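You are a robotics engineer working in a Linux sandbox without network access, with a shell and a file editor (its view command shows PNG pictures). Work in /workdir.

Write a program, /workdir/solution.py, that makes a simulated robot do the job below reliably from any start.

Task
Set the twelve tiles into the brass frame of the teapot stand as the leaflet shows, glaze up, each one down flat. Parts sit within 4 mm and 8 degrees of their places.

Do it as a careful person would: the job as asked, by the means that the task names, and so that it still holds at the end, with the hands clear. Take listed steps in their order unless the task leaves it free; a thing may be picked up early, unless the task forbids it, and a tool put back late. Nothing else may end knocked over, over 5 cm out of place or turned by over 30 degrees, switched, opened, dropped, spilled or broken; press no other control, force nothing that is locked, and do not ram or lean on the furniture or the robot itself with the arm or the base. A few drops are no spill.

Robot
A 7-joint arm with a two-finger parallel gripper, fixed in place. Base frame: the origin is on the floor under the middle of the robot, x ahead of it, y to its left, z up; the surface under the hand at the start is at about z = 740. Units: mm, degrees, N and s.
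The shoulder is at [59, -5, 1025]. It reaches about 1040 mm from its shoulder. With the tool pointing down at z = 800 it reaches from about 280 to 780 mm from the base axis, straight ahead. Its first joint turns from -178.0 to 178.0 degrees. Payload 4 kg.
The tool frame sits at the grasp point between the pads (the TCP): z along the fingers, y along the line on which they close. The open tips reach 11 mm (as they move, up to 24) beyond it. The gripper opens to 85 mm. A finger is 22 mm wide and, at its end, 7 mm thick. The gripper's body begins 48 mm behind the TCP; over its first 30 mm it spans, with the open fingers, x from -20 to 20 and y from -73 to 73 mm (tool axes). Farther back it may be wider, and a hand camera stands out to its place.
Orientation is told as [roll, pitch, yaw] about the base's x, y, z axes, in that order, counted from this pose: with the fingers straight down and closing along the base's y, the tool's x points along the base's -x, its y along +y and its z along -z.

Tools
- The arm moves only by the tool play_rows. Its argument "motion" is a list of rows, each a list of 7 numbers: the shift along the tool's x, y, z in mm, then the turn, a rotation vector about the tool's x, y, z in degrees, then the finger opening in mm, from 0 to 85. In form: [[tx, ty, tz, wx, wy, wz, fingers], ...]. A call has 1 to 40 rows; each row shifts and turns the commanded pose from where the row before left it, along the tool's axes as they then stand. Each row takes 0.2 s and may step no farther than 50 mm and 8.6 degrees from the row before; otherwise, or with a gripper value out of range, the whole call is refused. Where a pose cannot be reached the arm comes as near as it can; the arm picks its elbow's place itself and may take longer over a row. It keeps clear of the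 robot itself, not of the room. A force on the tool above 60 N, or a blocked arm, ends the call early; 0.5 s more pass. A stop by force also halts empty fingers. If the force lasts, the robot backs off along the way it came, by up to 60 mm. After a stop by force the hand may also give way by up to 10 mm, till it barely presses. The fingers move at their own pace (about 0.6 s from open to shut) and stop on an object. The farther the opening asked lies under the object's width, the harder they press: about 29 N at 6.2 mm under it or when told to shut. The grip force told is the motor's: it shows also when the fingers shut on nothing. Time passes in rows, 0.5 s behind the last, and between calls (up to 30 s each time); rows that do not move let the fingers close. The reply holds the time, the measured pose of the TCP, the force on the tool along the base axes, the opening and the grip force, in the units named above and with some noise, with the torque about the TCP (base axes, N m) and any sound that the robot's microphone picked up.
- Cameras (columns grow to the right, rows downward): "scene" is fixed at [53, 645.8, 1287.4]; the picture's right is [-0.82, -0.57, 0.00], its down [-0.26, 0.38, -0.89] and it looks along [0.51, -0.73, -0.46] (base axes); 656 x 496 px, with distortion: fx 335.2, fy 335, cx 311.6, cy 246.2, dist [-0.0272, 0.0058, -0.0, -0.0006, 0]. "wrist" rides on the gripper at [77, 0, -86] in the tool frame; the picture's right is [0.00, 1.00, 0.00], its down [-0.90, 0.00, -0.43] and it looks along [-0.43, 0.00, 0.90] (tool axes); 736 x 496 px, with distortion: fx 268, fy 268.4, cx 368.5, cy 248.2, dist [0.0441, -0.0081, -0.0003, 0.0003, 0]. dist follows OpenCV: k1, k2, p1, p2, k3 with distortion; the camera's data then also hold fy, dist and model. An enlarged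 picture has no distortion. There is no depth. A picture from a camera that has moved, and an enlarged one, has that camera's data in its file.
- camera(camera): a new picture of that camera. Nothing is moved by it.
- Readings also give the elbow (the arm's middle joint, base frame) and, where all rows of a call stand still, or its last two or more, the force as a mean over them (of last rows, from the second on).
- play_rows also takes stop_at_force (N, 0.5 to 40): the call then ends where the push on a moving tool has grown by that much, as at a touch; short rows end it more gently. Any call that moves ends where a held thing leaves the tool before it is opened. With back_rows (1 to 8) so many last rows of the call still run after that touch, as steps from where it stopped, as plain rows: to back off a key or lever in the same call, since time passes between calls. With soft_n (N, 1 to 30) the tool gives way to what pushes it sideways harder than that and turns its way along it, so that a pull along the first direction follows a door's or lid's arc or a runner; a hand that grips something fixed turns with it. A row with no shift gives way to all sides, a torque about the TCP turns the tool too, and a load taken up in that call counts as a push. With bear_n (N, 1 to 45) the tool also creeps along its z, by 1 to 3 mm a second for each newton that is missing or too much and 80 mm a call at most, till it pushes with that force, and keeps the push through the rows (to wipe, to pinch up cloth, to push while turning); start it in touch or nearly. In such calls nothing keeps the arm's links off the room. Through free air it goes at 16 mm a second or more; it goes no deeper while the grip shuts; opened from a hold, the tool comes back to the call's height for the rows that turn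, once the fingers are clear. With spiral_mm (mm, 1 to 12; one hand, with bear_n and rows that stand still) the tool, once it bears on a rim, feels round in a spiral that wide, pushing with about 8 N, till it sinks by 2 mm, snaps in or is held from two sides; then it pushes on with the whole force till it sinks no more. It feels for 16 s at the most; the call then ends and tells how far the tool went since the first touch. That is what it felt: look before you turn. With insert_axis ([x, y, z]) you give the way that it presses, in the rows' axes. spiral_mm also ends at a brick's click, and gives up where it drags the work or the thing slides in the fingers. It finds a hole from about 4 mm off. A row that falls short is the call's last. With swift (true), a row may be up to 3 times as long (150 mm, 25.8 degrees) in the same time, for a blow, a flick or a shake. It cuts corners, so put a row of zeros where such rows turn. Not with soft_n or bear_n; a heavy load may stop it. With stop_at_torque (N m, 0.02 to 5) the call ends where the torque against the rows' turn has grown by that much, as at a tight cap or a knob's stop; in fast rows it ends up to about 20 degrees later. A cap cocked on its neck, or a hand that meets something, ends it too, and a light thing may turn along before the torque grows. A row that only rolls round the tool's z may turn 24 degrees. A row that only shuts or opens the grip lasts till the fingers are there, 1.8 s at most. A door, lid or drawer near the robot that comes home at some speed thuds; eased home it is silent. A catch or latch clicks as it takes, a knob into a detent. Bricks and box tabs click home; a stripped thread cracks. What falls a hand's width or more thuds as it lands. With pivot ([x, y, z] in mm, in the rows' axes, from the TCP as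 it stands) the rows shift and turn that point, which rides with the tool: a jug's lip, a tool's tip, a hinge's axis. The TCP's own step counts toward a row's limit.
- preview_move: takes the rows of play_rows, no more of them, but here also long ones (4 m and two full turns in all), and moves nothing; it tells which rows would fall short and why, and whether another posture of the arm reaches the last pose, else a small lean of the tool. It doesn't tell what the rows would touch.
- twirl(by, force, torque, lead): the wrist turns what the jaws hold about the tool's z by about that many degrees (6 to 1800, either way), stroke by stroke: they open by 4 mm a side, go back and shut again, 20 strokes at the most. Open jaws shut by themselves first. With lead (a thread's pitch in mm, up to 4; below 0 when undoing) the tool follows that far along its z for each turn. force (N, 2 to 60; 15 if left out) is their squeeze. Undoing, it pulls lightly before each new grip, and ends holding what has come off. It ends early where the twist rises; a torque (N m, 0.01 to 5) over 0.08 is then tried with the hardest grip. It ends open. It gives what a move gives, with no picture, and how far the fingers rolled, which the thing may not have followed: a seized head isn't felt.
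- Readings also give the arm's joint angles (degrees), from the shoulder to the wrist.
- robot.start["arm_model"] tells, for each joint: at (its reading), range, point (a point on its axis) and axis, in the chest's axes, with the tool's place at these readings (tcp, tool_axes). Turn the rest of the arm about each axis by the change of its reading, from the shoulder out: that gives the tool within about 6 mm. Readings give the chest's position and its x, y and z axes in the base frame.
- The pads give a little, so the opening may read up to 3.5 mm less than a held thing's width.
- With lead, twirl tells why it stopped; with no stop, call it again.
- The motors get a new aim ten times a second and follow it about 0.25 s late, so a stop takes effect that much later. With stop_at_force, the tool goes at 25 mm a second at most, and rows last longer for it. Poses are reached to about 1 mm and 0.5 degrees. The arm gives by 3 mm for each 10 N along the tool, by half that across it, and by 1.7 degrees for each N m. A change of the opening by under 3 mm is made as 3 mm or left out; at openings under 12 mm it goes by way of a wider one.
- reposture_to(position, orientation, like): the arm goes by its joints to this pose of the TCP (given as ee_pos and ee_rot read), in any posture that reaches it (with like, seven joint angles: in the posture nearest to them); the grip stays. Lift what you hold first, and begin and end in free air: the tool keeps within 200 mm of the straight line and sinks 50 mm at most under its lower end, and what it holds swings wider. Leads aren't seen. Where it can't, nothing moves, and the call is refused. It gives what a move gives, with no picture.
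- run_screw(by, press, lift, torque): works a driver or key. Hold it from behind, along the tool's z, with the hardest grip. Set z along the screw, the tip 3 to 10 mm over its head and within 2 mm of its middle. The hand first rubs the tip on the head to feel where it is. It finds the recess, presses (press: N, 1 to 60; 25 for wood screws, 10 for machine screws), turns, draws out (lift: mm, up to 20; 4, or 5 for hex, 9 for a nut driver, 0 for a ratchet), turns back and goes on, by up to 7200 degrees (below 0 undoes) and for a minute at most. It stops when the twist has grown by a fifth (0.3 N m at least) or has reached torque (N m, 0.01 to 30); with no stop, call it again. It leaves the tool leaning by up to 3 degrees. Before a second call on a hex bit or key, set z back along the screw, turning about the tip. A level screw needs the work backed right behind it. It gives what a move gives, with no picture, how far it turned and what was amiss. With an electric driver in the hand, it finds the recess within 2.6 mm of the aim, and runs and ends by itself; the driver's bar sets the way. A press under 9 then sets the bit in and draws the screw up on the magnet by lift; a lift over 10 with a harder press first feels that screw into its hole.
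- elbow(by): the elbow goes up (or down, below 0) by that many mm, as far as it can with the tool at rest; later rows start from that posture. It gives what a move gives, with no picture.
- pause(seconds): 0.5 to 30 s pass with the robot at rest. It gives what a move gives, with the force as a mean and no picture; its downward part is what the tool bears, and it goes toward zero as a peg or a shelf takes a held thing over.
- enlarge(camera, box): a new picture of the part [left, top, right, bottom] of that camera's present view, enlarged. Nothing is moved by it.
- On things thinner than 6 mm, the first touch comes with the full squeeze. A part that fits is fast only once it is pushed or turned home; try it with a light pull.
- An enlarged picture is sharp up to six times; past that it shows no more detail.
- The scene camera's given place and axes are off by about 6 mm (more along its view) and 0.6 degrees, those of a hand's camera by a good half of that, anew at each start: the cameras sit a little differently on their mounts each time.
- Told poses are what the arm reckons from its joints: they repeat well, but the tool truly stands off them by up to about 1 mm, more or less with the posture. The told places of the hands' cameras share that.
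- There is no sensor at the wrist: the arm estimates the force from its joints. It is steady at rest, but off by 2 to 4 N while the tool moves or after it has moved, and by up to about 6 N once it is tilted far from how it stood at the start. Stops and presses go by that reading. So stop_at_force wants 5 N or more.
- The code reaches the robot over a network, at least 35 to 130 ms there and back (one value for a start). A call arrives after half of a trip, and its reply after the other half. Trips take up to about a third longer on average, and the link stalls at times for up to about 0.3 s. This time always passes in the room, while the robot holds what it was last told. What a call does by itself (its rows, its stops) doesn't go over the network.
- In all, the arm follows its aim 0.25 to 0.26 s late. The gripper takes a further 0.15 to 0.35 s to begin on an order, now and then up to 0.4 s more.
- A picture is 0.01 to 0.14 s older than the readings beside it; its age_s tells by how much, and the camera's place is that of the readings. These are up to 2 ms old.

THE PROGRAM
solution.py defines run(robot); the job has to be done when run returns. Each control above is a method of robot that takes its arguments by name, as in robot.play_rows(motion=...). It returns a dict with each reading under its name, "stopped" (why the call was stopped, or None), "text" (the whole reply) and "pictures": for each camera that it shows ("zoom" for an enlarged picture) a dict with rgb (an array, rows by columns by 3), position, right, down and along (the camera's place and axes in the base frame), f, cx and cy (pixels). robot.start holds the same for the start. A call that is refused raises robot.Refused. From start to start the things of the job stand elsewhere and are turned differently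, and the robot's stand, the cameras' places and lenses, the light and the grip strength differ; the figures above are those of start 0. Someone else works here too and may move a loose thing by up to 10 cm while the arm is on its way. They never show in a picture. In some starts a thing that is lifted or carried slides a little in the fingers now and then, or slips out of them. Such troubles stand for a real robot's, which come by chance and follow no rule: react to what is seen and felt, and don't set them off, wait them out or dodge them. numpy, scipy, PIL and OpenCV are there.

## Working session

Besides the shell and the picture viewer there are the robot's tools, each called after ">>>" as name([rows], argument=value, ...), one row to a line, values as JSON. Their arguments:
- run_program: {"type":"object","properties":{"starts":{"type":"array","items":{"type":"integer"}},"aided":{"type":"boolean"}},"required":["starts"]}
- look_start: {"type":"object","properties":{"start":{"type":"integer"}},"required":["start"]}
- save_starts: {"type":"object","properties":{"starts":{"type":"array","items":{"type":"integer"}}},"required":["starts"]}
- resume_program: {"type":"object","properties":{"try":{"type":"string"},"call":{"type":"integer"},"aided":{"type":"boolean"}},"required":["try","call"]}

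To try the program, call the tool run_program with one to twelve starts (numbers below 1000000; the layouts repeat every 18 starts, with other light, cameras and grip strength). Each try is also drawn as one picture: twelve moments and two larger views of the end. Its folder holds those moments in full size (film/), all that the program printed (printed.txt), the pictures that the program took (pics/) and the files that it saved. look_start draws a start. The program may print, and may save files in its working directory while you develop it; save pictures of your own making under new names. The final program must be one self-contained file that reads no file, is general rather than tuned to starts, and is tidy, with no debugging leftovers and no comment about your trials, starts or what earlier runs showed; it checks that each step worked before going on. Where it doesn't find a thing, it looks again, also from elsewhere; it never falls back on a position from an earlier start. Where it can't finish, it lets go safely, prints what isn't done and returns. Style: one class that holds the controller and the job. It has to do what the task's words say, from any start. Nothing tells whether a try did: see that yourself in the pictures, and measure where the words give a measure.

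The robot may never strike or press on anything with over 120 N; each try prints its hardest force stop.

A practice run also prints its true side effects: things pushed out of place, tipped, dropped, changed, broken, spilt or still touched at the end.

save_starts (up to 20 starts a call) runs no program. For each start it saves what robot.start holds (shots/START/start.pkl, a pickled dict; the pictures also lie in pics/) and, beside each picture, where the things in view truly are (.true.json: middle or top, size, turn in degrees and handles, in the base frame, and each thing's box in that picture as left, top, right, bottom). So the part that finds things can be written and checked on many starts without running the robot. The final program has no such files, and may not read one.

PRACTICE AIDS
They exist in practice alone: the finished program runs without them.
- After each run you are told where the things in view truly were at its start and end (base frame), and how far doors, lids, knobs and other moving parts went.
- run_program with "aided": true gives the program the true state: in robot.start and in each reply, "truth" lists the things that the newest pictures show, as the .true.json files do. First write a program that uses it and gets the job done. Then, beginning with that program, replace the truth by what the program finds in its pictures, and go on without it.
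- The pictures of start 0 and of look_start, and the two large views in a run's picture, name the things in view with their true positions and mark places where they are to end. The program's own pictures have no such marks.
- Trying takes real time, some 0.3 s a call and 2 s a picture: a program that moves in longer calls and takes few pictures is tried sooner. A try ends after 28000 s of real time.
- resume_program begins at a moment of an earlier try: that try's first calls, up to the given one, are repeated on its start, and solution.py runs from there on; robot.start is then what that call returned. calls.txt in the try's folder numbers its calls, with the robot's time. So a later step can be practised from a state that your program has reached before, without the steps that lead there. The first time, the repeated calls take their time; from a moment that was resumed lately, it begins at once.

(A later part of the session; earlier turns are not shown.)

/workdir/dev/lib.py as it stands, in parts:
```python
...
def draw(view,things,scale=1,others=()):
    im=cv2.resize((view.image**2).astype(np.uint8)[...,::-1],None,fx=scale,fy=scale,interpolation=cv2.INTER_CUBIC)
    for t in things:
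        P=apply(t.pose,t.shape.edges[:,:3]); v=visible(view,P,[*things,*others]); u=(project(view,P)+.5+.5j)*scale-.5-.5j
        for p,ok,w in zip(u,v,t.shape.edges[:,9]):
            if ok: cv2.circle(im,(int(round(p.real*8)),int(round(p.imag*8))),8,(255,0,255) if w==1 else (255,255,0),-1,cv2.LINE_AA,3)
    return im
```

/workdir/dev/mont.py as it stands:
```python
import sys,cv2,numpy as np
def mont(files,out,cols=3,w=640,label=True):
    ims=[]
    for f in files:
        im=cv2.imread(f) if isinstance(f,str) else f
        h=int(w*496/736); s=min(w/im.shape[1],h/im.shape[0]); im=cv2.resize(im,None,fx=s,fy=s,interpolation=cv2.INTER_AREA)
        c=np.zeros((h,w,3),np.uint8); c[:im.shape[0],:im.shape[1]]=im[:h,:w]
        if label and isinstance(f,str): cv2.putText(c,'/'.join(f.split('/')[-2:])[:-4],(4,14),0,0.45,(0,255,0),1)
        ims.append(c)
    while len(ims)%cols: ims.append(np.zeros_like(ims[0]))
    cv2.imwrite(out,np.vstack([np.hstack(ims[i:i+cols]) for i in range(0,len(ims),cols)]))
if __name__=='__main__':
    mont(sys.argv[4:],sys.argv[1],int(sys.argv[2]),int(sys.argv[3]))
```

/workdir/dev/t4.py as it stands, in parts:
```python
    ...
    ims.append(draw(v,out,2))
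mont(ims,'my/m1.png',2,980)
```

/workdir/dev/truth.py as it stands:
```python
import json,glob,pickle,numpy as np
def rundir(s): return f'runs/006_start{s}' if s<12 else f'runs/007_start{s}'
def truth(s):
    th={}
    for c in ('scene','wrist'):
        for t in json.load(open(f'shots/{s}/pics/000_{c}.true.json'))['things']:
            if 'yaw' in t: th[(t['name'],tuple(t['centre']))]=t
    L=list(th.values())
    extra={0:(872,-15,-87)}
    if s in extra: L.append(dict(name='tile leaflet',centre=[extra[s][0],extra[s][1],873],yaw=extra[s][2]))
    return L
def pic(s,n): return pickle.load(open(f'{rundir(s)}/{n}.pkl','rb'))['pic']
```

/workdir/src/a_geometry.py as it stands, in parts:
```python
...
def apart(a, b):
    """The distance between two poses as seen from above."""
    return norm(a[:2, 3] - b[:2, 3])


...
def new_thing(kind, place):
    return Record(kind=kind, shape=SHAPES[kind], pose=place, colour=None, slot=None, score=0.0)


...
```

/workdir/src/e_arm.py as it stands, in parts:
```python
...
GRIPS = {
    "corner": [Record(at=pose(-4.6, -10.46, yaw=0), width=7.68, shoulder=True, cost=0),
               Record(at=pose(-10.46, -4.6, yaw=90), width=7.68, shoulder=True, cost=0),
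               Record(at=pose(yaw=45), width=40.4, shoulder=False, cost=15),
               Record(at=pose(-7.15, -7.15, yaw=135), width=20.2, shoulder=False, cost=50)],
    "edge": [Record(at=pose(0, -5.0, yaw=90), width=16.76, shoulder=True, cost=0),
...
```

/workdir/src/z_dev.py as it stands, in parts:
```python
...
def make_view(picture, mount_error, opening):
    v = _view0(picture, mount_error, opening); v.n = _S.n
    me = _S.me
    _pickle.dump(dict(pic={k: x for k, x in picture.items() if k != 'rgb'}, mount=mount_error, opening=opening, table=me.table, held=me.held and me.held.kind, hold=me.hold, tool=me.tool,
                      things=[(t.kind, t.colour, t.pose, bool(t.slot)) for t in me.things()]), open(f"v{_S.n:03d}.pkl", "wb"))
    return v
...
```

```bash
    before = thing.pose; s = _fit0(thing, view, doubt, others)
    who = _sys._getframe(1).f_code.co_name
    if who not in ("evidence", "spot_tiles"):
        rel = ""
        if _S.me.frame is not None and thing.kind in GRIPS and apart(thing.pose, _S.me.frame.pose) < 90:
            T = min((_S.me.frame.pose @ q for sl in SLOTS if sl.kind == thing.kind for q in seats(sl)), key=lambda T: misfit(thing, T))
            rel = f"SEAT {step_of(inv(T) @ thing.pose)}"
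        log("   fit", who, thing.kind, f"{s:.2f}", _p(thing.pose), "d", step_of(inv(before) @ thing.pose), rel)
    if who not in ("evidence",):
        _pickle.dump((_S.n, who, thing.kind, before, doubt, thing.pose, s), _S.fits); _S.fits.flush()
    return s
_S.fits = open("fits.pkl", "wb")
def _wrap(name, after):
    f = getattr(TileSetter, name)
    def g(self, *a, **k):
        t = _time.time()
        try: r = f(self, *a, **k)
        except RuntimeError as e:
            log("TROUBLE in", name, e); raise
        after(self, a, r, _time.time() - t); return r
    setattr(TileSetter, name, g)
_wrap("find_furniture", lambda s, a, r, t: log("FURNITURE", [(x.kind, _p(x.pose)) for x in [s.frame, s.leaflet, *s.trays]]))
_wrap("calibrate", lambda s, a, r, t: log("CAL", step_of(s.mount_error), s.table, _p(s.frame.pose)))
_wrap("find_tiles", lambda s, a, r, t: log("TILES", len(s.tiles), [(x.colour, _p(x.pose), round(float(x.score), 2)) for x in s.tiles if not x.slot]))
_wrap("take", lambda s, a, r, t: log("TOOK", a[0].colour, _p(a[0].pose), "grip", a[1].width, f"cost {a[1].cost:.0f} lean {tilt_of(a[1].on_tile @ DOWN):.0f}", "hold", s.hold[:3, 3]))
_wrap("park", lambda s, a, r, t: log("PARKED", _p(a[0])))
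_wrap("insert", lambda s, a, r, t: None)
_wrap("check_seat", lambda s, a, r, t: log("CHECK", a[0].colour, bool(a[0].slot), "misfit %.2f" % min(misfit(a[0], s.frame.pose @ q) for sl in SLOTS if sl.kind == a[0].kind for q in seats(sl))))
def run(robot):
    _S.me = None
    me = TileSetter(_Robot(robot)); _S.me = me
    try: me.run()
    except Exception:
        log(_tb.format_exc()); print(_tb.format_exc()[-700:])
    print(f"calls {_S.n} robot {me.reading['time']:.0f}s real {_time.time()-_S.t0:.0f}s")
EOF
cat > dev/build.sh <<'EOF'
#!/bin/sh
cd /workdir
if [ "$1" = final ]; then cat src/[a-y]_*.py > solution.py; else cat src/[a-z]_*.py > solution.py; fi
python3 -m py_compile solution.py && wc -l solution.py
EOF
chmod +x dev/build.sh; dev/build.sh
cat > dev/t8.py <<'EOF'
# offline planning on the true layouts
from lib import *
from multiprocessing import Pool
def one(s):
    st=pickle.load(open(f'shots/{s}/start.pkl','rb')); me=TileSetter(Record(start=st)); T=true_things(truth(s))
    me.frame=[t for t in T if t.kind=='frame'][0]; L=[t for t in T if t.kind=='leaflet']
    me.leaflet=L[0] if L else new_thing('leaflet',{8:pose(880,-1,740,-86),14:pose(382,74,740,88)}[s])
    me.tiles=[t for t in T if t.kind in GRIPS]
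    v=make_view(pic(s,'wide0'),np.eye(4),85); me.trays=[new_thing('tray',P) for c,P in candidates(v,'tray',(620,90),(380,600),751,.3)[:2]]
    o=[f'{s} sh{me.shoulder.round()}']; t0=time.time()
    cur={}
    def take(tile,grip): cur['t']=tile; cur['g']=grip; o.append(f"{tile.kind[0]}r{norm(tile.pose[:2,3]-[60,0]):.0f} w{grip.width:.0f} l{tilt_of(grip.on_tile@DOWN):.0f} c{grip.cost:.0f} g{me.arm_gap(tile.pose@grip.on_tile):.0f}")
    def insert(seat,w):
        t=cur['t']; tool=me.frame.pose@seat@cur['g'].on_tile; o[-1]+=f' tw{me.posture(tool)[5]:.0f} d{me.release_height(tool,w,t)}'; t.pose=me.frame.pose@seat; t.slot=[sl for sl in SLOTS if any(np.allclose(q,seat) for q in seats(sl)) and sl.kind==t.kind][0]
    def park(P): cur['t'].pose=P; o[-1]+=f' PARK{P[:2,3].round()}'
    me.take,me.insert,me.park,me.see_frame,me.check_seat=take,insert,park,lambda:0,lambda *a:0
    try:
        for i in range(20):
            if me.open_slots(): me.set_next_tile()
    except RuntimeError as e: o.append('FAIL '+str(e))
    return ' | '.join(o)+f' {time.time()-t0:.0f}s'
if __name__=='__main__':
    for r in Pool(2).imap(one,[int(a) for a in sys.argv[1:]] or range(18)): print(r,flush=True)
EOF
export OMP_NUM_THREADS=1 OPENBLAS_NUM_THREADS=1; time python3 dev/t8.py
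```

```text
1109 solution.py
0 sh[  60.   -0. 1025.] | cr502 w8 l0 c-19 g33 tw-4 d0.0 | cr518 w8 l0 c-13 g33 tw7 d0.0 | cr519 w8 l0 c-19 g33 tw87 d0.0 | cr570 w8 l0 c-23 g33 tw-83 d0.0 | er564 w17 l0 c-19 g30 tw2 d0.0 | er580 w17 l0 c-18 g30 tw-84 d0.0 | er605 w17 l0 c-21 g30 tw87 d0.0 | er619 w17 l0 c-20 g30 tw-178 d0.0 | sr638 w55 l0 c-25 g28 tw-18 d7.5 | sr656 w55 l0 c-25 g28 tw-17 d7.5 | sr676 w55 l0 c-25 g28 tw21 d7.5 | sr690 w55 l0 c-26 g28 tw21 d7.5 39s
1 sh[  60.    0. 1025.] | cr658 w8 l0 c-23 g33 tw-2 d0.0 | cr690 w8 l0 c-19 g33 tw-12 d0.0 | cr736 w8 l5 c-17 g34 tw-97 d0.0 | cr788 w8 l20 c-2 g32 tw89 d0.0 | er595 w17 l0 c-29 g30 tw-7 d0.0 | er614 w17 l0 c-30 g30 tw78 d0.0 | er676 w17 l0 c-27 g30 tw-94 d0.0 | er728 w17 l5 c-23 g31 tw172 d0.0 | sr516 w55 l0 c-26 g28 tw11 d7.5 | sr540 w55 l0 c-25 g28 tw18 d7.5 | sr605 w55 l0 c-25 g28 tw12 d7.5 | sr664 w55 l0 c-25 g28 tw17 d7.5 42s
2 sh[  60.   -0. 1025.] | cr663 w8 l0 c-20 g33 tw-24 d0.0 | cr668 w8 l0 c-23 g33 tw58 d0.0 | cr766 w8 l10 c-12 g34 tw-126 d0.0 | cr845 w20 l25 c46 g28 PARK[710. -81.] | cr655 w8 l0 c-21 g33 tw52 d0.0 | er604 w17 l0 c-29 g30 tw-29 d0.0 | er618 w17 l0 c-30 g30 tw55 d0.0 | er708 w17 l0 c-27 g30 tw-118 d0.0 | er770 w17 l15 c-12 g30 tw151 d0.0 | sr525 w55 l0 c-26 g28 tw-13 d7.5 | sr542 w55 l0 c-25 g28 tw-5 d7.5 | sr642 w55 l0 c-25 g28 tw-10 d7.5 | sr711 w55 l5 c-20 g29 tw-8 d7.5 38s
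3 sh[  60.    0. 1025.] | cr668 w8 l0 c-23 g33 tw12 d0.0 | cr723 w8 l5 c-8 g25 tw2 d0.0 | cr758 w8 l10 c-12 g34 tw-84 d0.0 | cr870 w8 l35 c7 g19 PARK[620. 402.] | cr689 w8 l0 c-16 g33 tw94 d0.0 | er604 w17 l0 c-29 g30 tw7 d0.0 | er618 w17 l0 c-30 g30 tw-79 d0.0 | er700 w17 l0 c-27 g30 tw94 d0.0 | er757 w17 l10 c-17 g31 tw-173 d0.0 | sr525 w55 l0 c-26 g28 tw-13 d7.5 | sr542 w55 l0 c-25 g28 tw-18 d7.5 | sr631 w55 l0 c-25 g28 tw-11 d7.5 | sr696 w55 l0 c-25 g28 tw-18 d7.5 41s
4 sh[  60.    0. 1025.] | cr661 w8 l0 c-23 g33 tw-7 d0.0 | cr723 w8 l5 c-17 g34 tw78 d0.0 | cr726 w8 l5 c-14 g30 tw75 d0.0 | cr762 w8 l15 c1 g33 tw-90 d0.0 | er597 w17 l0 c-29 g30 tw-12 d0.0 | er622 w17 l0 c-29 g30 tw74 d0.0 | er662 w17 l0 c-28 g30 tw-99 d0.0 | er709 w17 l0 c-28 g30 tw167 d0.0 | sr520 w55 l0 c-26 g28 tw6 d7.5 | sr549 w55 l0 c-25 g28 tw13 d7.5 | sr589 w55 l0 c-25 g28 tw8 d7.5 | sr644 w55 l0 c-25 g28 tw12 d7.5 39s
5 sh[  60.    0. 1025.] | cr668 w8 l0 c-23 g33 tw-4 d0.0 | cr692 w8 l0 c-19 g33 tw-15 d0.0 | cr758 w8 l10 c-12 g34 tw-103 d0.0 | cr910 w40 l40 c25 g15 PARK[710. -87.] | cr656 w8 l0 c-20 g33 tw75 d0.0 | er604 w17 l0 c-29 g30 tw-9 d0.0 | er618 w17 l0 c-30 g30 tw76 d0.0 | er700 w17 l0 c-27 g30 tw-96 d0.0 | er757 w17 l10 c-17 g31 tw170 d0.0 | sr525 w55 l0 c-26 g28 tw9 d7.5 | sr542 w55 l0 c-25 g28 tw16 d7.5 | sr631 w55 l0 c-25 g28 tw10 d7.5 | sr696 w55 l0 c-25 g28 tw15 d7.5 39s
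6 sh[  60.    0. 1025.] | cr672 w8 l0 c-23 g33 tw-6 d0.0 | cr737 w8 l5 c-17 g34 tw78 d0.0 | cr756 w40 l10 c1 g32 tw41 d0.0 | cr814 w8 l20 c-8 g25 PARK[ 710. -132.] | cr663 w8 l0 c-19 g33 tw73 d0.0 | er609 w17 l0 c-29 g30 tw-11 d0.0 | er631 w17 l0 c-30 g30 tw75 d0.0 | er676 w17 l0 c-27 g30 tw-98 d0.0 | er728 w17 l5 c-23 g31 tw168 d0.0 | sr530 w55 l0 c-26 g28 tw13 d7.5 | sr557 w55 l0 c-25 g28 tw9 d7.5 | sr605 w55 l0 c-25 g28 tw7 d7.5 | sr664 w55 l0 c-25 g28 tw14 d7.5 42s
7 sh[  60.   -0. 1025.] | cr668 w8 l0 c-23 g33 tw-19 d0.0 | cr695 w8 l0 c-21 g33 tw64 d0.0 | cr758 w8 l10 c-12 g34 tw-119 d0.0 | cr916 w8 l45 c17 g13 PARK[710. -95.] | cr657 w8 l0 c-20 g33 tw59 d0.0 | er603 w17 l0 c-29 g30 tw-23 d0.0 | er617 w17 l0 c-30 g30 tw62 d0.0 | er700 w17 l0 c-27 g30 tw-111 d0.0 | er757 w17 l10 c-17 g31 tw156 d0.0 | sr525 w55 l0 c-26 g28 tw-6 d7.5 | sr541 w55 l0 c-25 g28 tw1 d7.5 | sr631 w55 l0 c-25 g28 tw-4 d7.5 | sr696 w55 l0 c-25 g28 tw-1 d7.5 32s
8 sh[  60.   -0. 1025.] | cr504 w8 l0 c-17 g33 tw-1 d0.0 | cr512 w8 l0 c-13 g33 tw10 d0.0 | cr527 w8 l0 c-21 g29 tw-80 d0.0 | cr572 w8 l0 c-20 g33 tw91 d0.0 | er565 w17 l0 c-19 g30 tw5 d0.0 | er574 w17 l0 c-19 g30 tw-81 d0.0 | er610 w17 l0 c-20 g30 tw91 d0.0 | er612 w17 l0 c-21 g30 tw-174 d0.0 | sr639 w55 l0 c-25 g28 tw-14 d7.5 | sr649 w55 l0 c-25 g28 tw-15 d7.5 | sr680 w55 l0 c-26 g28 tw-21 d7.5 | sr685 w55 l0 c-25 g28 tw-20 d7.5 35s
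9 sh[  60.    0. 1025.] | cr680 w8 l0 c-23 g33 tw3 d0.0 | cr717 w8 l0 c-22 g33 tw84 d0.0 | cr766 w8 l15 c32 g29 tw-10 d0.0 | cr849 w40 l30 c17 g20 PARK[620. 300.] | cr635 w8 l0 c-13 g33 tw-88 d0.0 | er618 w17 l0 c-29 g30 tw-2 d0.0 | er647 w17 l0 c-29 g30 tw84 d0.0 | er655 w17 l0 c-28 g30 tw-88 d0.0 | er701 w17 l0 c-28 g30 tw178 d0.0 | sr540 w55 l0 c-26 g28 tw17 d7.5 | sr576 w55 l0 c-26 g28 tw-22 d7.5 | sr581 w55 l0 c-25 g28 tw17 d7.5 | sr635 w55 l0 c-25 g28 tw-22 d7.5 42s
10 sh[  60.    0. 1025.] | cr668 w8 l0 c-23 g33 tw10 d0.0 | cr712 w8 l5 c-17 g30 tw-1 d0.0 | cr753 w8 l10 c-12 g34 tw-86 d0.0 | cr924 w40 l45 c30 g11 PARK[611. 404.] | cr683 w8 l0 c-16 g33 tw91 d0.0 | er604 w17 l0 c-29 g30 tw5 d0.0 | er618 w17 l0 c-30 g30 tw-81 d0.0 | er694 w17 l0 c-27 g30 tw91 d0.0 | er749 w8 l15 c20 g33 tw-96 d0.0 | sr525 w55 l0 c-26 g28 tw-21 d7.5 | sr542 w55 l0 c-25 g28 tw-15 d7.5 | sr625 w55 l0 c-25 g28 tw-21 d7.5 | sr688 w55 l0 c-25 g28 tw-14 d7.5 42s
11 sh[  60.   -0. 1025.] | cr669 w8 l0 c-22 g33 tw-16 d0.0 | cr724 w8 l5 c-18 g34 tw69 d0.0 | cr830 w8 l25 c-3 g24 PARK[637. 302.] | cr651 w8 l0 c-19 g33 tw61 d0.0 | cr845 w8 l25 c-4 g24 PARK[ 701. -191.] | cr669 w8 l0 c-23 g33 tw-110 d0.0 | er608 w17 l0 c-28 g30 tw-21 d0.0 | er644 w17 l0 c-29 g30 tw64 d0.0 | er660 w17 l0 c-28 g30 tw-108 d0.0 | er695 w17 l0 c-28 g30 tw156 d0.0 | sr532 w55 l0 c-25 g28 tw2 d7.5 | sr575 w55 l0 c-26 g28 tw-1 d7.5 | sr584 w55 l0 c-26 g28 tw-4 d7.5 | sr625 w55 l0 c-25 g28 tw4 d7.5 39s
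12 sh[  60.    0. 1025.] | cr666 w8 l0 c-23 g33 tw-20 d0.0 | cr710 w8 l5 c-17 g34 tw-32 d0.0 | cr726 w8 l5 c-17 g34 tw-119 d0.0 | cr802 w40 l20 c11 g31 tw112 d0.0 | er604 w17 l0 c-29 g30 tw-25 d0.0 | er633 w17 l0 c-29 g30 tw59 d0.0 | er664 w17 l0 c-28 g30 tw-113 d0.0 | er711 w17 l0 c-28 g30 tw151 d0.0 | sr527 w55 l0 c-26 g28 tw-3 d7.5 | sr561 w55 l0 c-26 g28 tw-6 d7.5 | sr591 w55 l0 c-25 g28 tw-9 d7.5 | sr645 w55 l0 c-25 g28 tw-1 d7.5 37s
13 sh[  60.    0. 1025.] | cr668 w8 l0 c-23 g33 tw-9 d0.0 | cr702 w8 l0 c-21 g33 tw-18 d0.0 | cr755 w8 l10 c-12 g34 tw-107 d0.0 | cr846 w8 l35 c14 g26 PARK[614. 394.] | cr680 w8 l0 c-18 g33 tw71 d0.0 | er604 w17 l0 c-29 g30 tw-14 d0.0 | er618 w17 l0 c-30 g30 tw72 d0.0 | er695 w17 l0 c-27 g30 tw-101 d0.0 | er746 w17 l10 c-18 g31 tw166 d0.0 | sr525 w55 l0 c-26 g28 tw5 d7.5 | sr542 w55 l0 c-25 g28 tw11 d7.5 | sr623 w55 l0 c-25 g28 tw6 d7.5 | sr681 w55 l0 c-25 g28 tw10 d7.5 36s
14 sh[  60.   -0. 1025.] | cr672 w8 l0 c-23 g33 tw-19 d0.0 | cr736 w8 l5 c-17 g34 tw66 d0.0 | cr786 w8 l20 c-0 g28 tw69 d0.0 | cr832 w40 l35 c27 g18 PARK[623. 357.] | cr667 w8 l0 c-20 g33 tw158 d0.0 | er608 w17 l0 c-29 g30 tw-24 d0.0 | er625 w17 l0 c-30 g30 tw61 d0.0 | er676 w17 l0 c-27 g30 tw-112 d0.0 | er728 w17 l5 c-23 g31 tw154 d0.0 | sr530 w55 l0 c-26 g28 tw-7 d7.5 | sr549 w55 l0 c-25 g28 tw1 d7.5 | sr605 w55 l0 c-25 g28 tw-4 d7.5 | sr664 w55 l0 c-25 g28 tw-1 d7.5 38s
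15 sh[  60.   -0. 1025.] | cr675 w8 l0 c-23 g33 tw-26 d0.0 | cr714 w8 l0 c-21 g33 tw-36 d0.0 | cr744 w8 l5 c-17 g34 tw-126 d0.0 | cr795 w8 l15 c-8 g33 tw57 d0.0 | er612 w17 l0 c-29 g30 tw-31 d0.0 | er638 w17 l0 c-29 g30 tw53 d0.0 | er688 w17 l0 c-27 g30 tw-120 d0.0 | er750 w17 l10 c-17 g31 tw148 d0.0 | sr534 w55 l0 c-26 g28 tw-12 d7.5 | sr565 w55 l0 c-25 g28 tw-10 d7.5 | sr622 w55 l0 c-25 g28 tw-7 d7.5 | sr694 w55 l0 c-25 g28 tw-15 d7.5 34s
16 sh[  60.    0. 1025.] | cr680 w8 l0 c-23 g33 tw-7 d0.0 | cr706 w8 l0 c-22 g33 tw75 d0.0 | cr731 w8 l5 c-17 g30 tw74 d0.0 | cr761 w8 l10 c-12 g34 tw-106 d0.0 | er618 w17 l0 c-29 g30 tw-12 d0.0 | er645 w17 l0 c-27 g30 tw73 d0.0 | er647 w17 l0 c-29 g30 tw-99 d0.0 | er697 w17 l0 c-28 g30 tw166 d0.0 | sr540 w55 l0 c-26 g28 tw7 d7.5 | sr574 w55 l0 c-25 g28 tw13 d7.5 | sr576 w55 l0 c-26 g28 tw12 d7.5 | sr633 w55 l0 c-25 g28 tw6 d7.5 38s
17 sh[  60.    0. 1025.] | cr513 w8 l0 c-19 g33 tw-0 d0.0 | cr513 w8 l0 c-13 g33 tw10 d0.0 | cr544 w8 l0 c-23 g29 tw91 d0.0 | cr591 w8 l0 c-20 g33 tw-80 d0.0 | er573 w17 l0 c-19 g30 tw5 d0.0 | er573 w17 l0 c-19 g30 tw-81 d0.0 | er619 w17 l0 c-21 g30 tw91 d0.0 | er620 w17 l0 c-20 g30 tw-174 d0.0 | sr645 w55 l0 c-25 g28 tw-15 d7.5 | sr646 w55 l0 c-25 g28 tw-14 d7.5 | sr689 w55 l0 c-25 g28 tw-20 d7.5 | sr689 w55 l0 c-26 g28 tw-21 d7.5 36s
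real	5m52.070s
user	11m28.761s
sys	0m2.758s
```

>>> run_program(starts=[0], aided=true)

```text
start 0: the program ran to its end; ended at 402 s after 306 calls; force stops 0; side effects: none; picture: runs/008_start0/film.png
truly, at the start (base frame, mm): brass tile frame middle [583.0, -26.0, 752.0], turned -91.0 degrees; black corner tile middle [506.0, 265.0, 751.0], turned -73.0 degrees; teal edge tile middle [589.0, 293.0, 751.0], turned -101.0 degrees; blue star tile middle [668.0, 296.0, 751.0], turned -97.0 degrees; black corner tile middle [535.0, -206.0, 751.0], turned -97.0 degrees; teal edge tile middle [601.0, -210.0, 751.0], turned -107.0 degrees; white star tile middle [680.0, -213.0, 751.0], turned -104.0 degrees; black corner tile middle [526.0, 188.0, 751.0], turned -82.0 degrees; teal edge tile middle [590.0, 192.0, 751.0], turned -81.0 degrees; yellow star tile middle [669.0, 190.0, 751.0], turned -78.0 degrees; black corner tile middle [544.0, -301.0, 751.0], turned 41.0 degrees; teal edge tile middle [594.0, -313.0, 751.0], turned -93.0 degrees; red star tile middle [672.0, -319.0, 751.0], turned -102.0 degrees; brown tile tray middle [610.0, -261.0, 745.0], turned -94.0 degrees
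truly, at the end (base frame, mm): brass tile frame middle [583.0, -26.0, 752.0], turned -91.0 degrees; black corner tile middle [506.0, 265.0, 751.0], turned -73.0 degrees; teal edge tile middle [589.0, 293.0, 751.0], turned -101.0 degrees; blue star tile middle [668.0, 296.0, 751.0], turned -97.0 degrees; black corner tile middle [632.0, 18.0, 756.0], turned 179.0 degrees; teal edge tile middle [601.0, -210.0, 751.0], turned -107.0 degrees; white star tile middle [680.0, -213.0, 751.0], turned -104.0 degrees; black corner tile middle [629.0, -74.0, 756.0], turned 89.0 degrees; teal edge tile middle [590.0, 192.0, 751.0], turned -81.0 degrees; yellow star tile middle [669.0, 190.0, 751.0], turned -78.0 degrees; black corner tile middle [544.0, -301.0, 751.0], turned 41.0 degrees; teal edge tile middle [594.0, -313.0, 751.0], turned -93.0 degrees; red star tile middle [672.0, -319.0, 751.0], turned -102.0 degrees; tile leaflet middle [872.0, -15.0, 873.0], turned -87.0 degrees; grey tile tray middle [602.0, 243.0, 745.0], turned -89.0 degrees; brown tile tray middle [610.0, -261.0, 745.0], turned -94.0 degrees
Looking again: the frame is not where it was.
Looking again: the frame is not where it was.
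Looking again: the frame is not where it was.
Looking again: the frame is not where it was.
1 tiles are set.
calls 306 robot 402s real 522s
```

```bash
cd /workdir; head -120 runs/008_start0/log.txt | cut -c1-230; grep -n "TROUBLE\|CHECK" runs/008_start0/log.txt
```

```text
[1 0s] play_rows 5  [490.5, -230.6, 1120.3] [0.0, 0.0, 0.0] w 85.1 f [0.0, 1.1, -1.5] q [ -10 26 33 62 -14 95 -141] el 1402   1.2
[2 2s] reposture_to 0  [399.8, 90.0, 1120.5] [0.0, 25.6, -179.8] w 85.1 f [-1.4, 0.4, -0.2] q [ 14 -12 -7 108 9 60 -24] el 1436   4.4
[3 8s] play_rows 3  [399.8, 89.7, 1120.5] [0.0, 25.6, -179.8] w 85.1 f [-1.5, 0.3, -0.1] q [ 14 -12 -7 108 9 60 -24] el 1436   1.1
[4 9s] play_rows 2  [399.8, 89.7, 1120.5] [0.0, 25.6, -179.8] w 85.1 f [-1.5, 0.3, -0.1] q [ 14 -12 -7 108 9 60 -24] el 1436   0.7
[5 10s] play_rows 2  [400.0, 89.8, 1119.5] [0.0, 25.6, 179.7] w 85.1 f [-1.4, 0.2, 0.2] q [ 14 -12 -7 109 9 60 -24] el 1436   0.7
[6 11s] fit find_furniture frame 0.88 (578.01 -28.39 766.78 y88.8 t0.0) d [-0.39 -0.02 2.78 -0.03 -0. 0.72] 
[6 11s] fit find_furniture frame 0.88 (577.95 -28.35 766.93 y88.8 t0.0) d [-0.02 -9.96 2.93 -0.01 -0.02 0.72] 
[6 11s] fit find_furniture frame 0.68 (578.49 -18.08 765.96 y88.8 t0.3) d [-0.07 -0.5 1.96 -0.22 -0.2 0.64] 
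[6 11s] fit find_furniture tray 0.93 (601.56 -260.83 754.71 y85.5 t0.3) d [ 0.12 0.46 3.71 -0.12 -0.32 0.77] 
[6 11s] fit find_furniture tray 0.85 (596.11 242.90 746.58 y89.9 t0.8) d [ 2.9 2.89 -4.42 -0.53 0.62 -0.12] 
[7 11s] play_rows 4  [519.9, 90.5, 1059.0] [0.0, 25.2, -179.9] w 85.1 f [-0.9, 1.5, 0.5] q [ 11 6 -4 103 10 46 -20] el 1443   4.0
[8 19s] fit find_furniture tray 0.95 (605.06 -262.98 751.26 y85.3 t0.5) d [-4.95 -0.52 0.26 0.27 0.43 0.58] 
[8 19s] fit find_furniture tray 0.79 (599.43 236.46 749.74 y90.2 t0.2) d [ 2.46 -0.43 -1.26 0.02 0.23 0.18] 
[8 19s] fit find_furniture tray 0.78 (668.73 459.92 753.60 y89.5 t0.1) d [-2.08 2.27 2.6 0.07 0.12 -0.46] 
[8 19s] FURNITURE [('frame', '(577.95 -28.35 764.00 y-91.2 t0.0)'), ('leaflet', '(867.05 -19.24 746.77 y-87.2 t0.1)'), ('tray', '(601.56 -260.83 751.00 y85.5 t0.0)'), ('tray', '(596.11 242.90 751.00 y89.9 t0.0)')]
[9 19s] play_rows 7  [556.8, -85.1, 871.1] [-0.2, 19.9, 170.4] w 85.1 f [-1.0, 1.9, -0.9] q [-11 27 -2 112 1 21 -1] el 1399   4.3
[10 25s] fit sight frame 0.97 (580.09 -28.34 766.15 y-91.2 t0.4) d [-0.05 2.13 2.15 -0.34 0.17 -0.07] 
[11 25s] play_rows 4  [556.3, 31.3, 871.3] [0.2, 20.1, -176.5] w 85.1 f [-1.1, 1.1, -0.3] q [ 2 26 -3 113 4 20 -4] el 1401   1.1
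[12 27s] fit sight frame 0.95 (579.78 -29.24 766.07 y-91.3 t0.2) d [ 0.85 1.84 2.07 -0.19 -0.13 -0.1 ] 
[13 27s] play_rows 4  [579.6, -30.1, 829.3] [-0.2, 0.1, 176.8] w 85.1 f [-1.1, 2.4, -1.3] q [-6 42 -4 88 3 50 -2] el 1340   1.1
[14 29s] play_rows 3  [579.4, -29.7, 829.5] [-0.2, 0.1, 176.9] w 0.0 f [-1.2, 2.3, -1.5] q [-6 42 -4 88 3 50 -2] el 1340   1.5
[15 31s] play_rows 3  [579.3, -28.5, 804.2] [0.1, -0.3, 176.9] w 0.0 f [-0.6, 1.9, -0.2] q [-5 44 -3 89 3 47 -2] el 1328   1.3
[16 32s] play_rows 11 F [580.7, -29.5, 787.3] [0.1, -0.1, 176.9] w 0.0 f [0.0, 2.2, 0.0] q [-5 46 -3 90 3 45 -2] el 1319 stopped in row 9: the force on the tool changed by as much as was asked; the commanded pose now lies on the r
[17 34s] play_rows 4  [579.3, -29.1, 830.1] [0.1, 0.4, 176.4] w 85.1 f [-0.3, 0.8, -2.1] q [-5 41 -3 89 3 50 -3] el 1341   1.0
[18 35s] play_rows 15  [573.6, -13.1, 871.9] [0.1, 0.0, -72.9] w 85.1 f [-1.8, 1.3, -2.3] q [-21 42 -33 86 25 59 89] el 1341   2.0
[19 39s] fit sight frame 0.90 (586.13 -26.49 766.97 y-91.2 t0.4) d [-2.02 8.14 2.97 0.12 -0.34 -0.02] 
[20 39s] play_rows 29  [571.9, -43.0, 872.2] [0.2, -0.1, 66.5] w 85.1 f [-1.0, 1.4, -2.5] q [ 10 39 26 88 -19 58 -93] el 1351   3.5
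[21 46s] fit sight frame 0.97 (580.97 -23.99 766.98 y-91.3 t0.3) d [-4.42 2.93 2.98 -0.02 0.29 -0.12] 
[22 46s] play_rows 15  [593.5, -28.9, 871.4] [0.2, 0.1, 177.1] w 85.1 f [-0.8, 1.1, -0.7] q [-6 40 -4 83 3 58 -2] el 1348   2.2
[23 50s] fit sight frame 0.97 (581.59 -28.98 767.06 y-91.2 t0.3) d [ 0.56 3.65 3.06 -0.3 -0.06 -0.05] 
[23 50s] CAL [-3.07 -1.64 2.39 0.29 0.06 -0.36] 739.6158333394427 (582.85 -26.15 763.62 y-90.9 t0.0)
[24 50s] play_rows 7  [520.8, 90.3, 1060.3] [0.0, 25.3, 179.7] w 85.1 f [-1.4, 0.2, 0.2] q [ 10 6 -6 103 10 47 -22] el 1443   1.3
[28 52s] play_rows 10  [520.8, -261.1, 1059.4] [-0.1, 25.4, -179.7] w 85.1 f [-0.8, 1.3, 0.2] q [-32 16 10 90 -23 56 51] el 1428   3.3
[32 63s] play_rows 19  [522.1, 440.8, 1058.9] [0.1, 25.5, 179.9] w 85.1 f [0.4, 1.0, -0.3] q [ 49 35 -8 62 27 71 -61] el 1371   4.0
[33 74s] TILES 12 [('yellow', '(668.42 190.00 759.00 y12.3 t0.0)', 0.96), ('teal', '(589.75 191.43 759.00 y-80.9 t0.0)', 0.96), ('black', '(525.53 187.42 759.00 y-82.0 t0.0)', 0.96), ('black', '(505.67 264.11 759.00 y-72.6 t0.0)',
[34 74s] play_rows 15  [516.5, 179.2, 812.6] [0.1, 0.0, -82.2] w 19.9 f [0.6, 2.5, -1.0] q [ -1 46 -37 95 34 50 48] el 1319   4.1
[35 80s] fit fit_level corner 0.91 (525.84 187.62 759.35 y-82.7 t1.9) d [-0.16 0.33 0.35 -1.81 -0.64 -0.73] 
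[35 80s] fit fit_level corner 0.93 (525.90 187.52 759.00 y-82.0 t0.0) d [ 0.11 0.05 0. -0. -0. 0.74] 
[36 80s] play_rows 2  [516.4, 180.5, 792.9] [0.2, 0.0, -81.7] w 19.9 f [0.3, 2.0, -0.1] q [ 0 48 -35 96 35 48 48] el 1310   0.8
[37 81s] play_rows 7 F [516.2, 179.3, 777.4] [-0.2, -0.2, -82.2] w 19.9 f [0.1, 1.0, 0.3] q [ 1 50 -34 96 36 47 47] el 1301   1.4
[38 83s] play_rows 3  [516.2, 179.3, 777.3] [-0.2, -0.2, -82.2] w 7.6 f [0.1, 0.9, 0.3] q [ 1 50 -34 96 36 47 47] el 1301   1.7
[39 85s] play_rows 4  [516.5, 178.7, 804.8] [-0.2, -0.2, -82.2] w 7.6 f [0.3, 0.9, -1.1] q [ 0 47 -36 95 34 50 48] el 1315   1.6
[39 86s] TOOK black (525.90 187.52 759.00 y-82.0 t0.0) grip 7.68 cost -19 lean 0 hold [ 6.9 10.79 18.24]
[40 86s] play_rows 14  [624.2, 31.7, 804.6] [-0.5, -0.2, 179.0] w 7.6 f [-0.5, 2.5, -2.0] q [ -4 49 -12 78 11 54 -12] el 1300   4.1
[41 90s] fit see_frame frame 0.92 (583.44 -26.26 763.95 y-90.9 t0.1) d [ 0.1 0.59 0.33 -0.06 0.03 -0.07] 
[42 90s] fit fit_level corner 0.81 (634.93 21.66 791.06 y-179.5 t2.5) d [-4.07 -0.78 4.81 -0.88 2.17 1.34] SEAT [-3.69 -1.76 27.11 -1.18 2.17 1.51]
[43 90s] play_rows 2  [620.8, 30.7, 797.2] [0.9, -2.0, 177.7] w 7.6 f [-0.4, 1.5, -0.5] q [ -2 51 -11 77 11 56 -13] el 1292   1.3
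[44 91s] fit see_frame frame 0.91 (583.59 -26.38 763.99 y-91.0 t0.1) d [ 0.13 0.15 0.04 -0.06 0.05 -0.02] 
[45 91s] fit fit_level corner 0.88 (629.81 19.59 782.03 y177.2 t3.1) d [ 1.05 0.53 -1.54 -0.96 -3.4 -2.12] SEAT [ 1.56 0.25 18.04 -0.76 -3.05 -1.86]
[46 91s] play_rows 2  [621.7, 31.3, 796.9] [1.6, 0.6, 179.4] w 7.6 f [-0.7, 1.1, 0.4] q [ -2 49 -10 80 12 51 -13] el 1300   1.3
[47 92s] fit see_frame frame 0.92 (583.29 -26.36 763.83 y-91.0 t0.1) d [-0.02 -0.29 -0.17 -0.09 0.03 0.01] 
[48 92s] fit fit_level corner 0.88 (631.50 19.93 781.60 y178.7 t0.8) d [ 0.2 0.35 -0.71 -0.18 -0.29 -0.18] SEAT [-0.43 -0.08 17.77 -0.21 -0.75 -0.35]
[48 92s] fit fit_level corner 0.88 (631.95 19.98 782.30 y178.8 t0.5) d [-0.44 -0.07 -0. -0. -0. 0.13] SEAT [-0.88 -0.14 18.48 -0.03 -0.46 -0.22]
[49 92s] play_rows 2  [620.8, 30.3, 794.4] [1.3, 1.0, 179.4] w 7.6 f [-0.5, 1.7, -0.1] q [ -2 49 -11 81 12 50 -13] el 1301   1.4
[50 94s] fit see_frame frame 0.91 (583.38 -26.34 763.88 y-91.0 t0.1) d [-0.02 0.08 0.05 -0.07 0.01 -0.01] 
[51 94s] fit fit_level corner 0.94 (630.10 19.10 778.55 y179.6 t1.0) d [ 1.05 -0.01 -1.27 1.29 0.42 0.71] SEAT [ 1.04 0.78 14.67 0.95 0.36 0.51]
[51 94s] fit fit_level corner 0.90 (630.79 19.34 779.81 y178.8 t0.3) d [-0.68 -0.25 -0.01 -0. -0. -0.73] SEAT [ 0.36 0.53 15.94 -0.34 -0.06 -0.21]
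[52 94s] play_rows 2  [621.2, 31.8, 795.2] [1.7, 1.3, 179.9] w 7.6 f [-0.5, 1.2, -0.8] q [ -2 49 -10 81 13 50 -13] el 1302   1.3
[53 95s] fit see_frame frame 0.92 (583.11 -26.46 763.83 y-91.0 t0.1) d [ 0.13 -0.26 -0.05 -0.07 0.04 0.01] 
[54 95s] fit fit_level corner 0.88 (631.11 20.60 780.87 y178.4 t1.5) d [ 0.25 0.23 0.13 -1.56 -0.54 -0.88] SEAT [-0.2 -0.86 17.04 -1.51 -0.3 -0.6 ]
[54 95s] fit fit_level corner 0.91 (631.10 20.42 780.74 y179.3 t0.2) d [ 0. 0.18 -0. -0. 0. 0.85] SEAT [-0.2 -0.68 16.91 0.06 0.24 0.26]
[55 95s] play_rows 2  [620.9, 30.0, 793.8] [1.7, 1.2, 179.4] w 7.6 f [-0.7, 1.6, 0.0] q [ -2 49 -10 81 13 50 -14] el 1302   1.2
[56 96s] play_rows 5 F [620.8, 31.5, 783.8] [1.7, 0.8, 179.8] w 7.6 f [-0.4, 1.3, -0.7] q [ -2 50 -10 81 13 49 -14] el 1295   2.1
[57 98s] fit see_frame frame 0.90 (583.46 -26.44 764.03 y-91.0 t0.1) d [-0.02 0.35 0.21 -0.07 0.1 -0. ] 
[58 98s] fit fit_level corner 0.88 (631.06 20.79 769.47 y179.8 t1.3) d [-0.49 -0.69 0.22 1.25 -0.04 0.59] SEAT [ 0.2 -1.03 5.43 1.31 -0.3 0.76]
[58 98s] fit fit_level corner 0.87 (630.92 20.81 769.25 y179.3 t0.3) d [ 0.13 -0.02 0. 0. -0. -0.5 ] SEAT [ 0.33 -1.05 5.22 0.07 -0.26 0.26]
[59 98s] play_rows 2 F [621.4, 30.8, 784.0] [1.7, 0.8, 179.7] w 7.6 f [-0.3, 1.5, -0.8] q [ -2 50 -10 81 13 50 -13] el 1295   1.3
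[60 100s] fit see_frame frame 0.89 (583.10 -26.26 763.86 y-91.0 t0.1) d [-0.17 -0.36 -0.17 -0.05 0.08 -0.01] 
[61 100s] fit fit_level corner 0.90 (631.33 20.14 769.34 y179.6 t0.7) d [ 0.18 -0.04 -0.11 0.63 0.09 0.35] SEAT [-0.43 -0.21 5.48 0.69 -0.16 0.52]
[61 100s] fit fit_level corner 0.90 (631.38 20.17 769.45 y179.3 t0.3) d [-0.05 -0.04 -0. 0. 0. -0.28] SEAT [-0.48 -0.24 5.59 0.07 -0.26 0.24]
[62 100s] play_rows 2 F [620.8, 30.5, 783.8] [1.4, 1.2, 179.2] w 7.6 f [0.0, 1.8, -1.0] q [ -2 50 -10 82 12 49 -14] el 1297   1.3
[63 101s] fit see_frame frame 0.92 (583.23 -26.22 764.06 y-91.0 t0.1) d [-0.04 0.13 0.2 -0.1 0.07 -0.04] 
[64 101s] fit fit_level corner 0.88 (630.90 20.15 769.76 y178.6 t0.5) d [-0.11 -0.29 0.49 -0.25 -0.17 -0.22] SEAT [ 0.16 -0.21 5.7 -0.49 -0.03 -0.43]
[64 101s] fit fit_level corner 0.89 (630.64 20.07 769.27 y178.7 t0.3) d [ 0.26 0.09 0. -0. -0. 0.15] SEAT [ 0.42 -0.12 5.2 -0.24 0.14 -0.28]
[65 101s] play_rows 2 F [621.3, 30.0, 783.7] [1.8, 1.5, 179.3] w 7.6 f [0.1, 1.8, -1.0] q [ -2 50 -10 82 13 48 -14] el 1297   1.4
[66 102s] play_rows 3  [621.3, 30.0, 783.8] [1.8, 1.5, 179.3] w 14.8 f [0.0, 1.9, -0.9] q [ -2 50 -10 82 13 48 -14] el 1297   1.2
[67 104s] play_rows 4  [621.2, 30.3, 795.8] [1.8, 1.5, 179.3] w 14.8 f [-0.1, 1.5, -2.3] q [ -2 49 -10 81 12 50 -14] el 1303   0.8
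[68 105s] play_rows 3  [621.5, 30.6, 823.7] [1.9, 1.4, 179.3] w 84.7 f [-0.3, 1.8, -2.6] q [ -2 46 -10 80 12 53 -13] el 1315   1.0
[69 107s] fit see_frame frame 0.92 (583.26 -26.16 763.87 y-90.9 t0.0) d [-0.06 0.03 -0.19 -0.01 -0. 0.13] 
[70 107s] fit fit_level corner 0.91 (629.88 19.02 766.08 y179.5 t0.6) d [1.16 0.94 2.02 0.18 0.6 0.54] SEAT [1.08 1.11 2.21 0.18 0.6 0.41]
[70 107s] fit fit_level corner 0.99 (629.06 18.64 764.07 y179.4 t0.0) d [ 0.82 0.38 0. -0. 0. -0.16] SEAT [ 1.9 1.5 0.2 -0. 0. 0.25]
[70 107s] CHECK black False misfit 2.51
[71 107s] play_rows 7  [628.8, 18.3, 816.0] [-0.1, 0.1, -135.2] w 52.8 f [-1.3, 1.3, -0.9] q [-11 51 -24 77 22 57 28] el 1293   1.7
[72 110s] fit fit_level corner 0.99 (629.34 18.77 764.18 y179.5 t0.1) d [-0.29 -0.13 0.11 0.08 -0.06 0.11] SEAT [ 1.61 1.36 0.31 0.08 -0.06 0.36]
[72 110s] fit fit_level corner 0.99 (629.31 18.74 764.07 y179.5 t0.0) d [ 0.03 0.03 0. 0. -0. -0. ] SEAT [ 1.65 1.4 0.2 -0. -0. 0.35]
[73 110s] play_rows 2  [629.1, 19.6, 796.0] [-0.2, -0.4, -135.8] w 52.8 f [0.4, 2.8, -1.7] q [-10 53 -23 77 22 56 26] el 1283   0.7
[74 111s] play_rows 7 F [629.6, 18.4, 780.2] [-0.2, 0.1, -135.8] w 52.8 f [0.1, 1.8, -1.0] q [-10 54 -23 78 23 53 26] el 1276   1.2
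[75 113s] play_rows 3  [629.7, 18.4, 781.3] [-0.1, 0.1, -135.3] w 40.5 f [0.0, 2.3, -1.1] q [-10 54 -23 78 23 53 27] el 1276   1.6
[76 114s] play_rows 4  [629.6, 18.1, 803.4] [-0.1, 0.1, -135.3] w 40.5 f [-0.3, 1.7, -1.7] q [-11 52 -24 77 22 56 27] el 1287   1.6
[76 116s] TOOK black (629.31 18.74 764.07 y179.5 t0.0) grip 40.4 cost -6 lean 0 hold [-0.07 -0.48 17.23]
[77 116s] play_rows 13  [628.8, -73.5, 804.6] [-0.2, 0.2, 134.2] w 40.5 f [-1.4, 2.7, -0.4] q [ -8 49 0 77 0 54 -38] el 1300   3.9
[78 119s] fit see_frame frame 0.89 (583.07 -26.35 764.08 y-90.9 t0.0) d [ 0.19 -0.19 0.21 -0.02 -0.03 0.02] 
[79 119s] fit fit_level corner 0.99 (629.37 -73.97 788.02 y90.1 t0.2) d [-0.85 -0.21 0.66 0.29 -0.16 1.14] SEAT [ 0.07 -0.01 23.94 0.15 -0.16 0.96]
[79 119s] fit fit_level corner 0.98 (629.09 -73.69 787.37 y90.1 t0.1) d [ 0.28 0.28 0.01 0. -0. -0.03] SEAT [ 0.35 0.28 23.29 -0.14 -0. 0.94]
[80 119s] play_rows 2  [628.8, -73.6, 800.9] [-0.2, 0.2, 133.4] w 40.5 f [-1.4, 2.5, -0.3] q [ -8 50 0 77 0 53 -39] el 1298   1.2
[81 120s] fit see_frame frame 0.86 (583.29 -26.65 764.13 y-90.8 t0.0) d [ 0.29 0.22 0.05 0.01 -0.03 0.02] 
[82 120s] fit fit_level corner 0.99 (629.66 -74.33 784.31 y89.3 t0.2) d [-0.53 -0.58 0.63 0.21 -0.18 -0.02] SEAT [-0. -0.06 20.18 0.07 -0.17 0.1 ]
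[82 120s] fit fit_level corner 0.99 (629.39 -74.06 783.68 y89.3 t0.1) d [ 0.27 0.28 0.01 0. -0. -0. ] SEAT [ 0.27 0.22 19.55 -0.14 -0. 0.09]
[83 120s] play_rows 2  [629.7, -74.8, 799.9] [-0.2, 0.2, 133.4] w 40.5 f [-1.7, 2.5, -0.4] q [ -8 50 0 77 0 53 -39] el 1297   1.1
[84 122s] fit see_frame frame 0.86 (583.20 -26.34 764.08 y-90.8 t0.0) d [-0.3 -0.09 -0.04 -0. -0.03 -0.01] 
[85 122s] fit fit_level corner 0.99 (630.27 -75.05 783.77 y89.3 t0.3) d [ 0.21 0.02 1.09 0.41 -0.02 0.06] SEAT [-1.01 -0.78 19.68 0.27 -0.02 0.17]
[85 122s] fit fit_level corner 0.98 (629.80 -74.56 782.69 y89.2 t0.1) d [ 0.48 0.48 0.01 0. -0. -0.13] SEAT [-0.52 -0.31 18.6 -0.13 -0. 0.04]
[86 122s] play_rows 2  [628.7, -74.0, 797.5] [0.0, 0.1, 133.0] w 40.5 f [-1.4, 1.8, -0.3] q [ -7 50 0 77 0 53 -40] el 1296   1.1
[87 123s] fit see_frame frame 0.85 (583.35 -26.44 763.98 y-90.8 t0.0) d [ 0.1 0.16 -0.1 0.01 -0.03 0.03] 
[88 123s] fit fit_level corner 0.99 (629.34 -74.22 781.08 y88.9 t0.5) d [-0.43 -0.61 0.79 0.45 0.01 0.13] SEAT [-0.12 0.34 17.1 0.53 0.08 -0.26]
[88 123s] fit fit_level corner 0.98 (629.01 -73.86 780.29 y88.8 t0.1) d [ 0.36 0.34 0.01 0. -0. -0.14] SEAT [ 0.24 0.67 16.31 0.09 0.07 -0.41]
[89 123s] play_rows 2  [629.9, -74.0, 797.5] [0.0, 0.1, 133.5] w 40.5 f [-1.6, 1.8, -0.5] q [ -8 50 0 77 0 53 -39] el 1295   1.1
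[90 125s] fit see_frame frame 0.84 (583.15 -26.53 764.11 y-90.8 t0.0) d [ 0.1 -0.2 0.13 -0. -0.01 -0. ] 
[91 125s] fit fit_level corner 0.99 (630.38 -74.49 780.94 y89.4 t0.3) d [-0.63 -0.18 0.65 0.24 -0.13 0.1 ] SEAT [-0.28 -0.92 16.83 0.33 -0.07 0.19]
[91 125s] fit fit_level corner 0.99 (630.10 -74.21 780.30 y89.3 t0.1) d [ 0.28 0.28 0.01 0. -0. -0.03] SEAT [-0. -0.63 16.19 0.09 0.06 0.16]
[92 125s] play_rows 2  [629.2, -74.9, 798.1] [0.0, 0.1, 133.5] w 40.5 f [-1.4, 2.4, -0.5] q [ -8 50 0 77 0 53 -39] el 1296   1.2
[93 126s] play_rows 8 F [629.5, -73.8, 781.2] [-0.3, 0.2, 133.2] w 40.5 f [-1.1, 1.7, 1.4] q [ -8 51 -2 78 1 51 -40] el 1288   2.4
[94 128s] fit see_frame frame 0.71 (583.04 -26.28 764.10 y-90.8 t0.2) d [-0.25 -0.11 -0.01 -0.11 0.11 -0.01] 
[95 128s] fit fit_level corner 0.99 (630.07 -74.11 764.80 y89.0 t0.1) d [-0.13 -0.29 0.8 0.19 0.01 -0.01] SEAT [-0.13 -0.72 0.7 -0. -0.06 -0.13]
[95 128s] fit fit_level corner 0.98 (629.72 -73.74 764.01 y89.0 t0.2) d [ 0.36 0.36 0.01 0. -0. -0.06] SEAT [ 0.23 -0.37 -0.09 -0.2 -0.07 -0.2 ]
[96 128s] play_rows 2 F [629.3, -73.6, 781.2] [-0.2, 0.2, 133.2] w 40.5 f [-1.0, 1.7, 1.8] q [ -8 51 -2 78 1 51 -40] el 1288   1.2
[97 130s] fit see_frame frame 0.71 (583.00 -26.24 764.00 y-90.8 t0.2) d [-0.05 -0.04 -0.11 -0.13 0.14 -0.01] 
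[98 130s] fit fit_level corner 0.98 (629.94 -73.99 764.71 y89.0 t0.1) d [-0.42 -0.45 0.7 0.09 -0.04 0.05] SEAT [-0.06 -0.63 0.71 -0.03 -0.04 -0.14]
[98 130s] fit fit_level corner 0.98 (629.63 -73.68 764.01 y89.0 t0.1) d [ 0.31 0.32 0.01 0. -0. -0.01] SEAT [ 0.25 -0.31 0.02 -0.12 -0.01 -0.15]
[99 130s] play_rows 2 F [628.7, -73.7, 781.4] [-0.4, -0.2, 133.8] w 40.5 f [-1.2, 2.4, 2.0] q [ -9 51 -2 78 1 51 -39] el 1288   1.4
82:[70 107s] CHECK black False misfit 2.51
131:[107 137s] CHECK black True misfit 0.81
179:[144 169s] CHECK black False misfit 1.63
202:[161 185s] TROUBLE in insert the frame is not where it was
254:[206 252s] TROUBLE in insert the frame is not where it was
310:[254 322s] TROUBLE in insert the frame is not where it was
363:[299 391s] TROUBLE in insert the frame is not where it was
```

```bash
cd /workdir; cat > dev/ov.py <<'EOF'
# python3 dev/ov.py RUN cols n1 n2 ... : overlays of the last fit made on these calls' pictures
from lib import *
import json
def fits(run):
    out=[]
    with open(f'{run}/fits.pkl','rb') as f:
        while True:
            try: out.append(pickle.load(f))
            except EOFError: return out
def load(run,n):
    d=pickle.load(open(f'{run}/v{n:03d}.pkl','rb')); p=dict(d['pic']); p['rgb']=cv2.imread(glob.glob(f'{run}/pics/{n:03d}_zoom.*g')[0])[...,::-1]
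    v=make_view(p,d['mount'],d['opening']); T=[]
    for k,c,P,sl in d['things']: t=new_thing(k,P); t.colour=c; t.slot=sl; T.append(t)
    if d['held']: h=new_thing(d['held'],d['tool']@d['hold']); T.append(h)
    return v,T,d
if __name__=='__main__':
    run=glob.glob(f'runs/{sys.argv[1]}*')[0]; F=fits(run); ims=[]; cols=int(sys.argv[2])
    for n in map(int,sys.argv[3:]):
        v,T,d=load(run,n); f=[x for x in F if x[0]==n]
        th=[new_thing(x[2],x[5]) for x in (f if f and f[0][1] in('spot_tiles','find_furniture') else f[-1:])]
        im=draw(v,th,1.5,[t for t in T if th and t.kind in GRIPS and (t.kind!=th[0].kind or apart(t.pose,th[0].pose)>15)]); cv2.putText(im,f'{n} '+(f'{f[-1][6]:.2f}' if f else ''),(8,30),0,1,(0,255,0),2); ims.append(im)
    mont(ims,'my/m1.png',cols,min(1104,1950//cols))
EOF
ls runs/008_start0/pics | wc -l; ls runs/008_start0/pics | tail -3; python3 dev/ov.py 008 3 35 41 42 48 58 79 94 95 161
```

```text
292
333_zoom.png
337_zoom.json
337_zoom.pngTraceback (most recent call last):
  File "/workdir/dev/ov.py", line 19, in <module>
    v,T,d=load(run,n); f=[x for x in F if x[0]==n]
          ~~~~^^^^^^^
  File "/workdir/dev/ov.py", line 11, in load
    d=pickle.load(open(f'{run}/v{n:03d}.pkl','rb')); p=dict(d['pic']); p['rgb']=cv2.imread(glob.glob(f'{run}/pics/{n:03d}_zoom.*g')[0])[...,::-1]
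                                                                                           ~~~~~~~~~~~~~~~~~~~~~~~~~~~~~~~~~~~~~~~~^^^
IndexError: list index out of range
```

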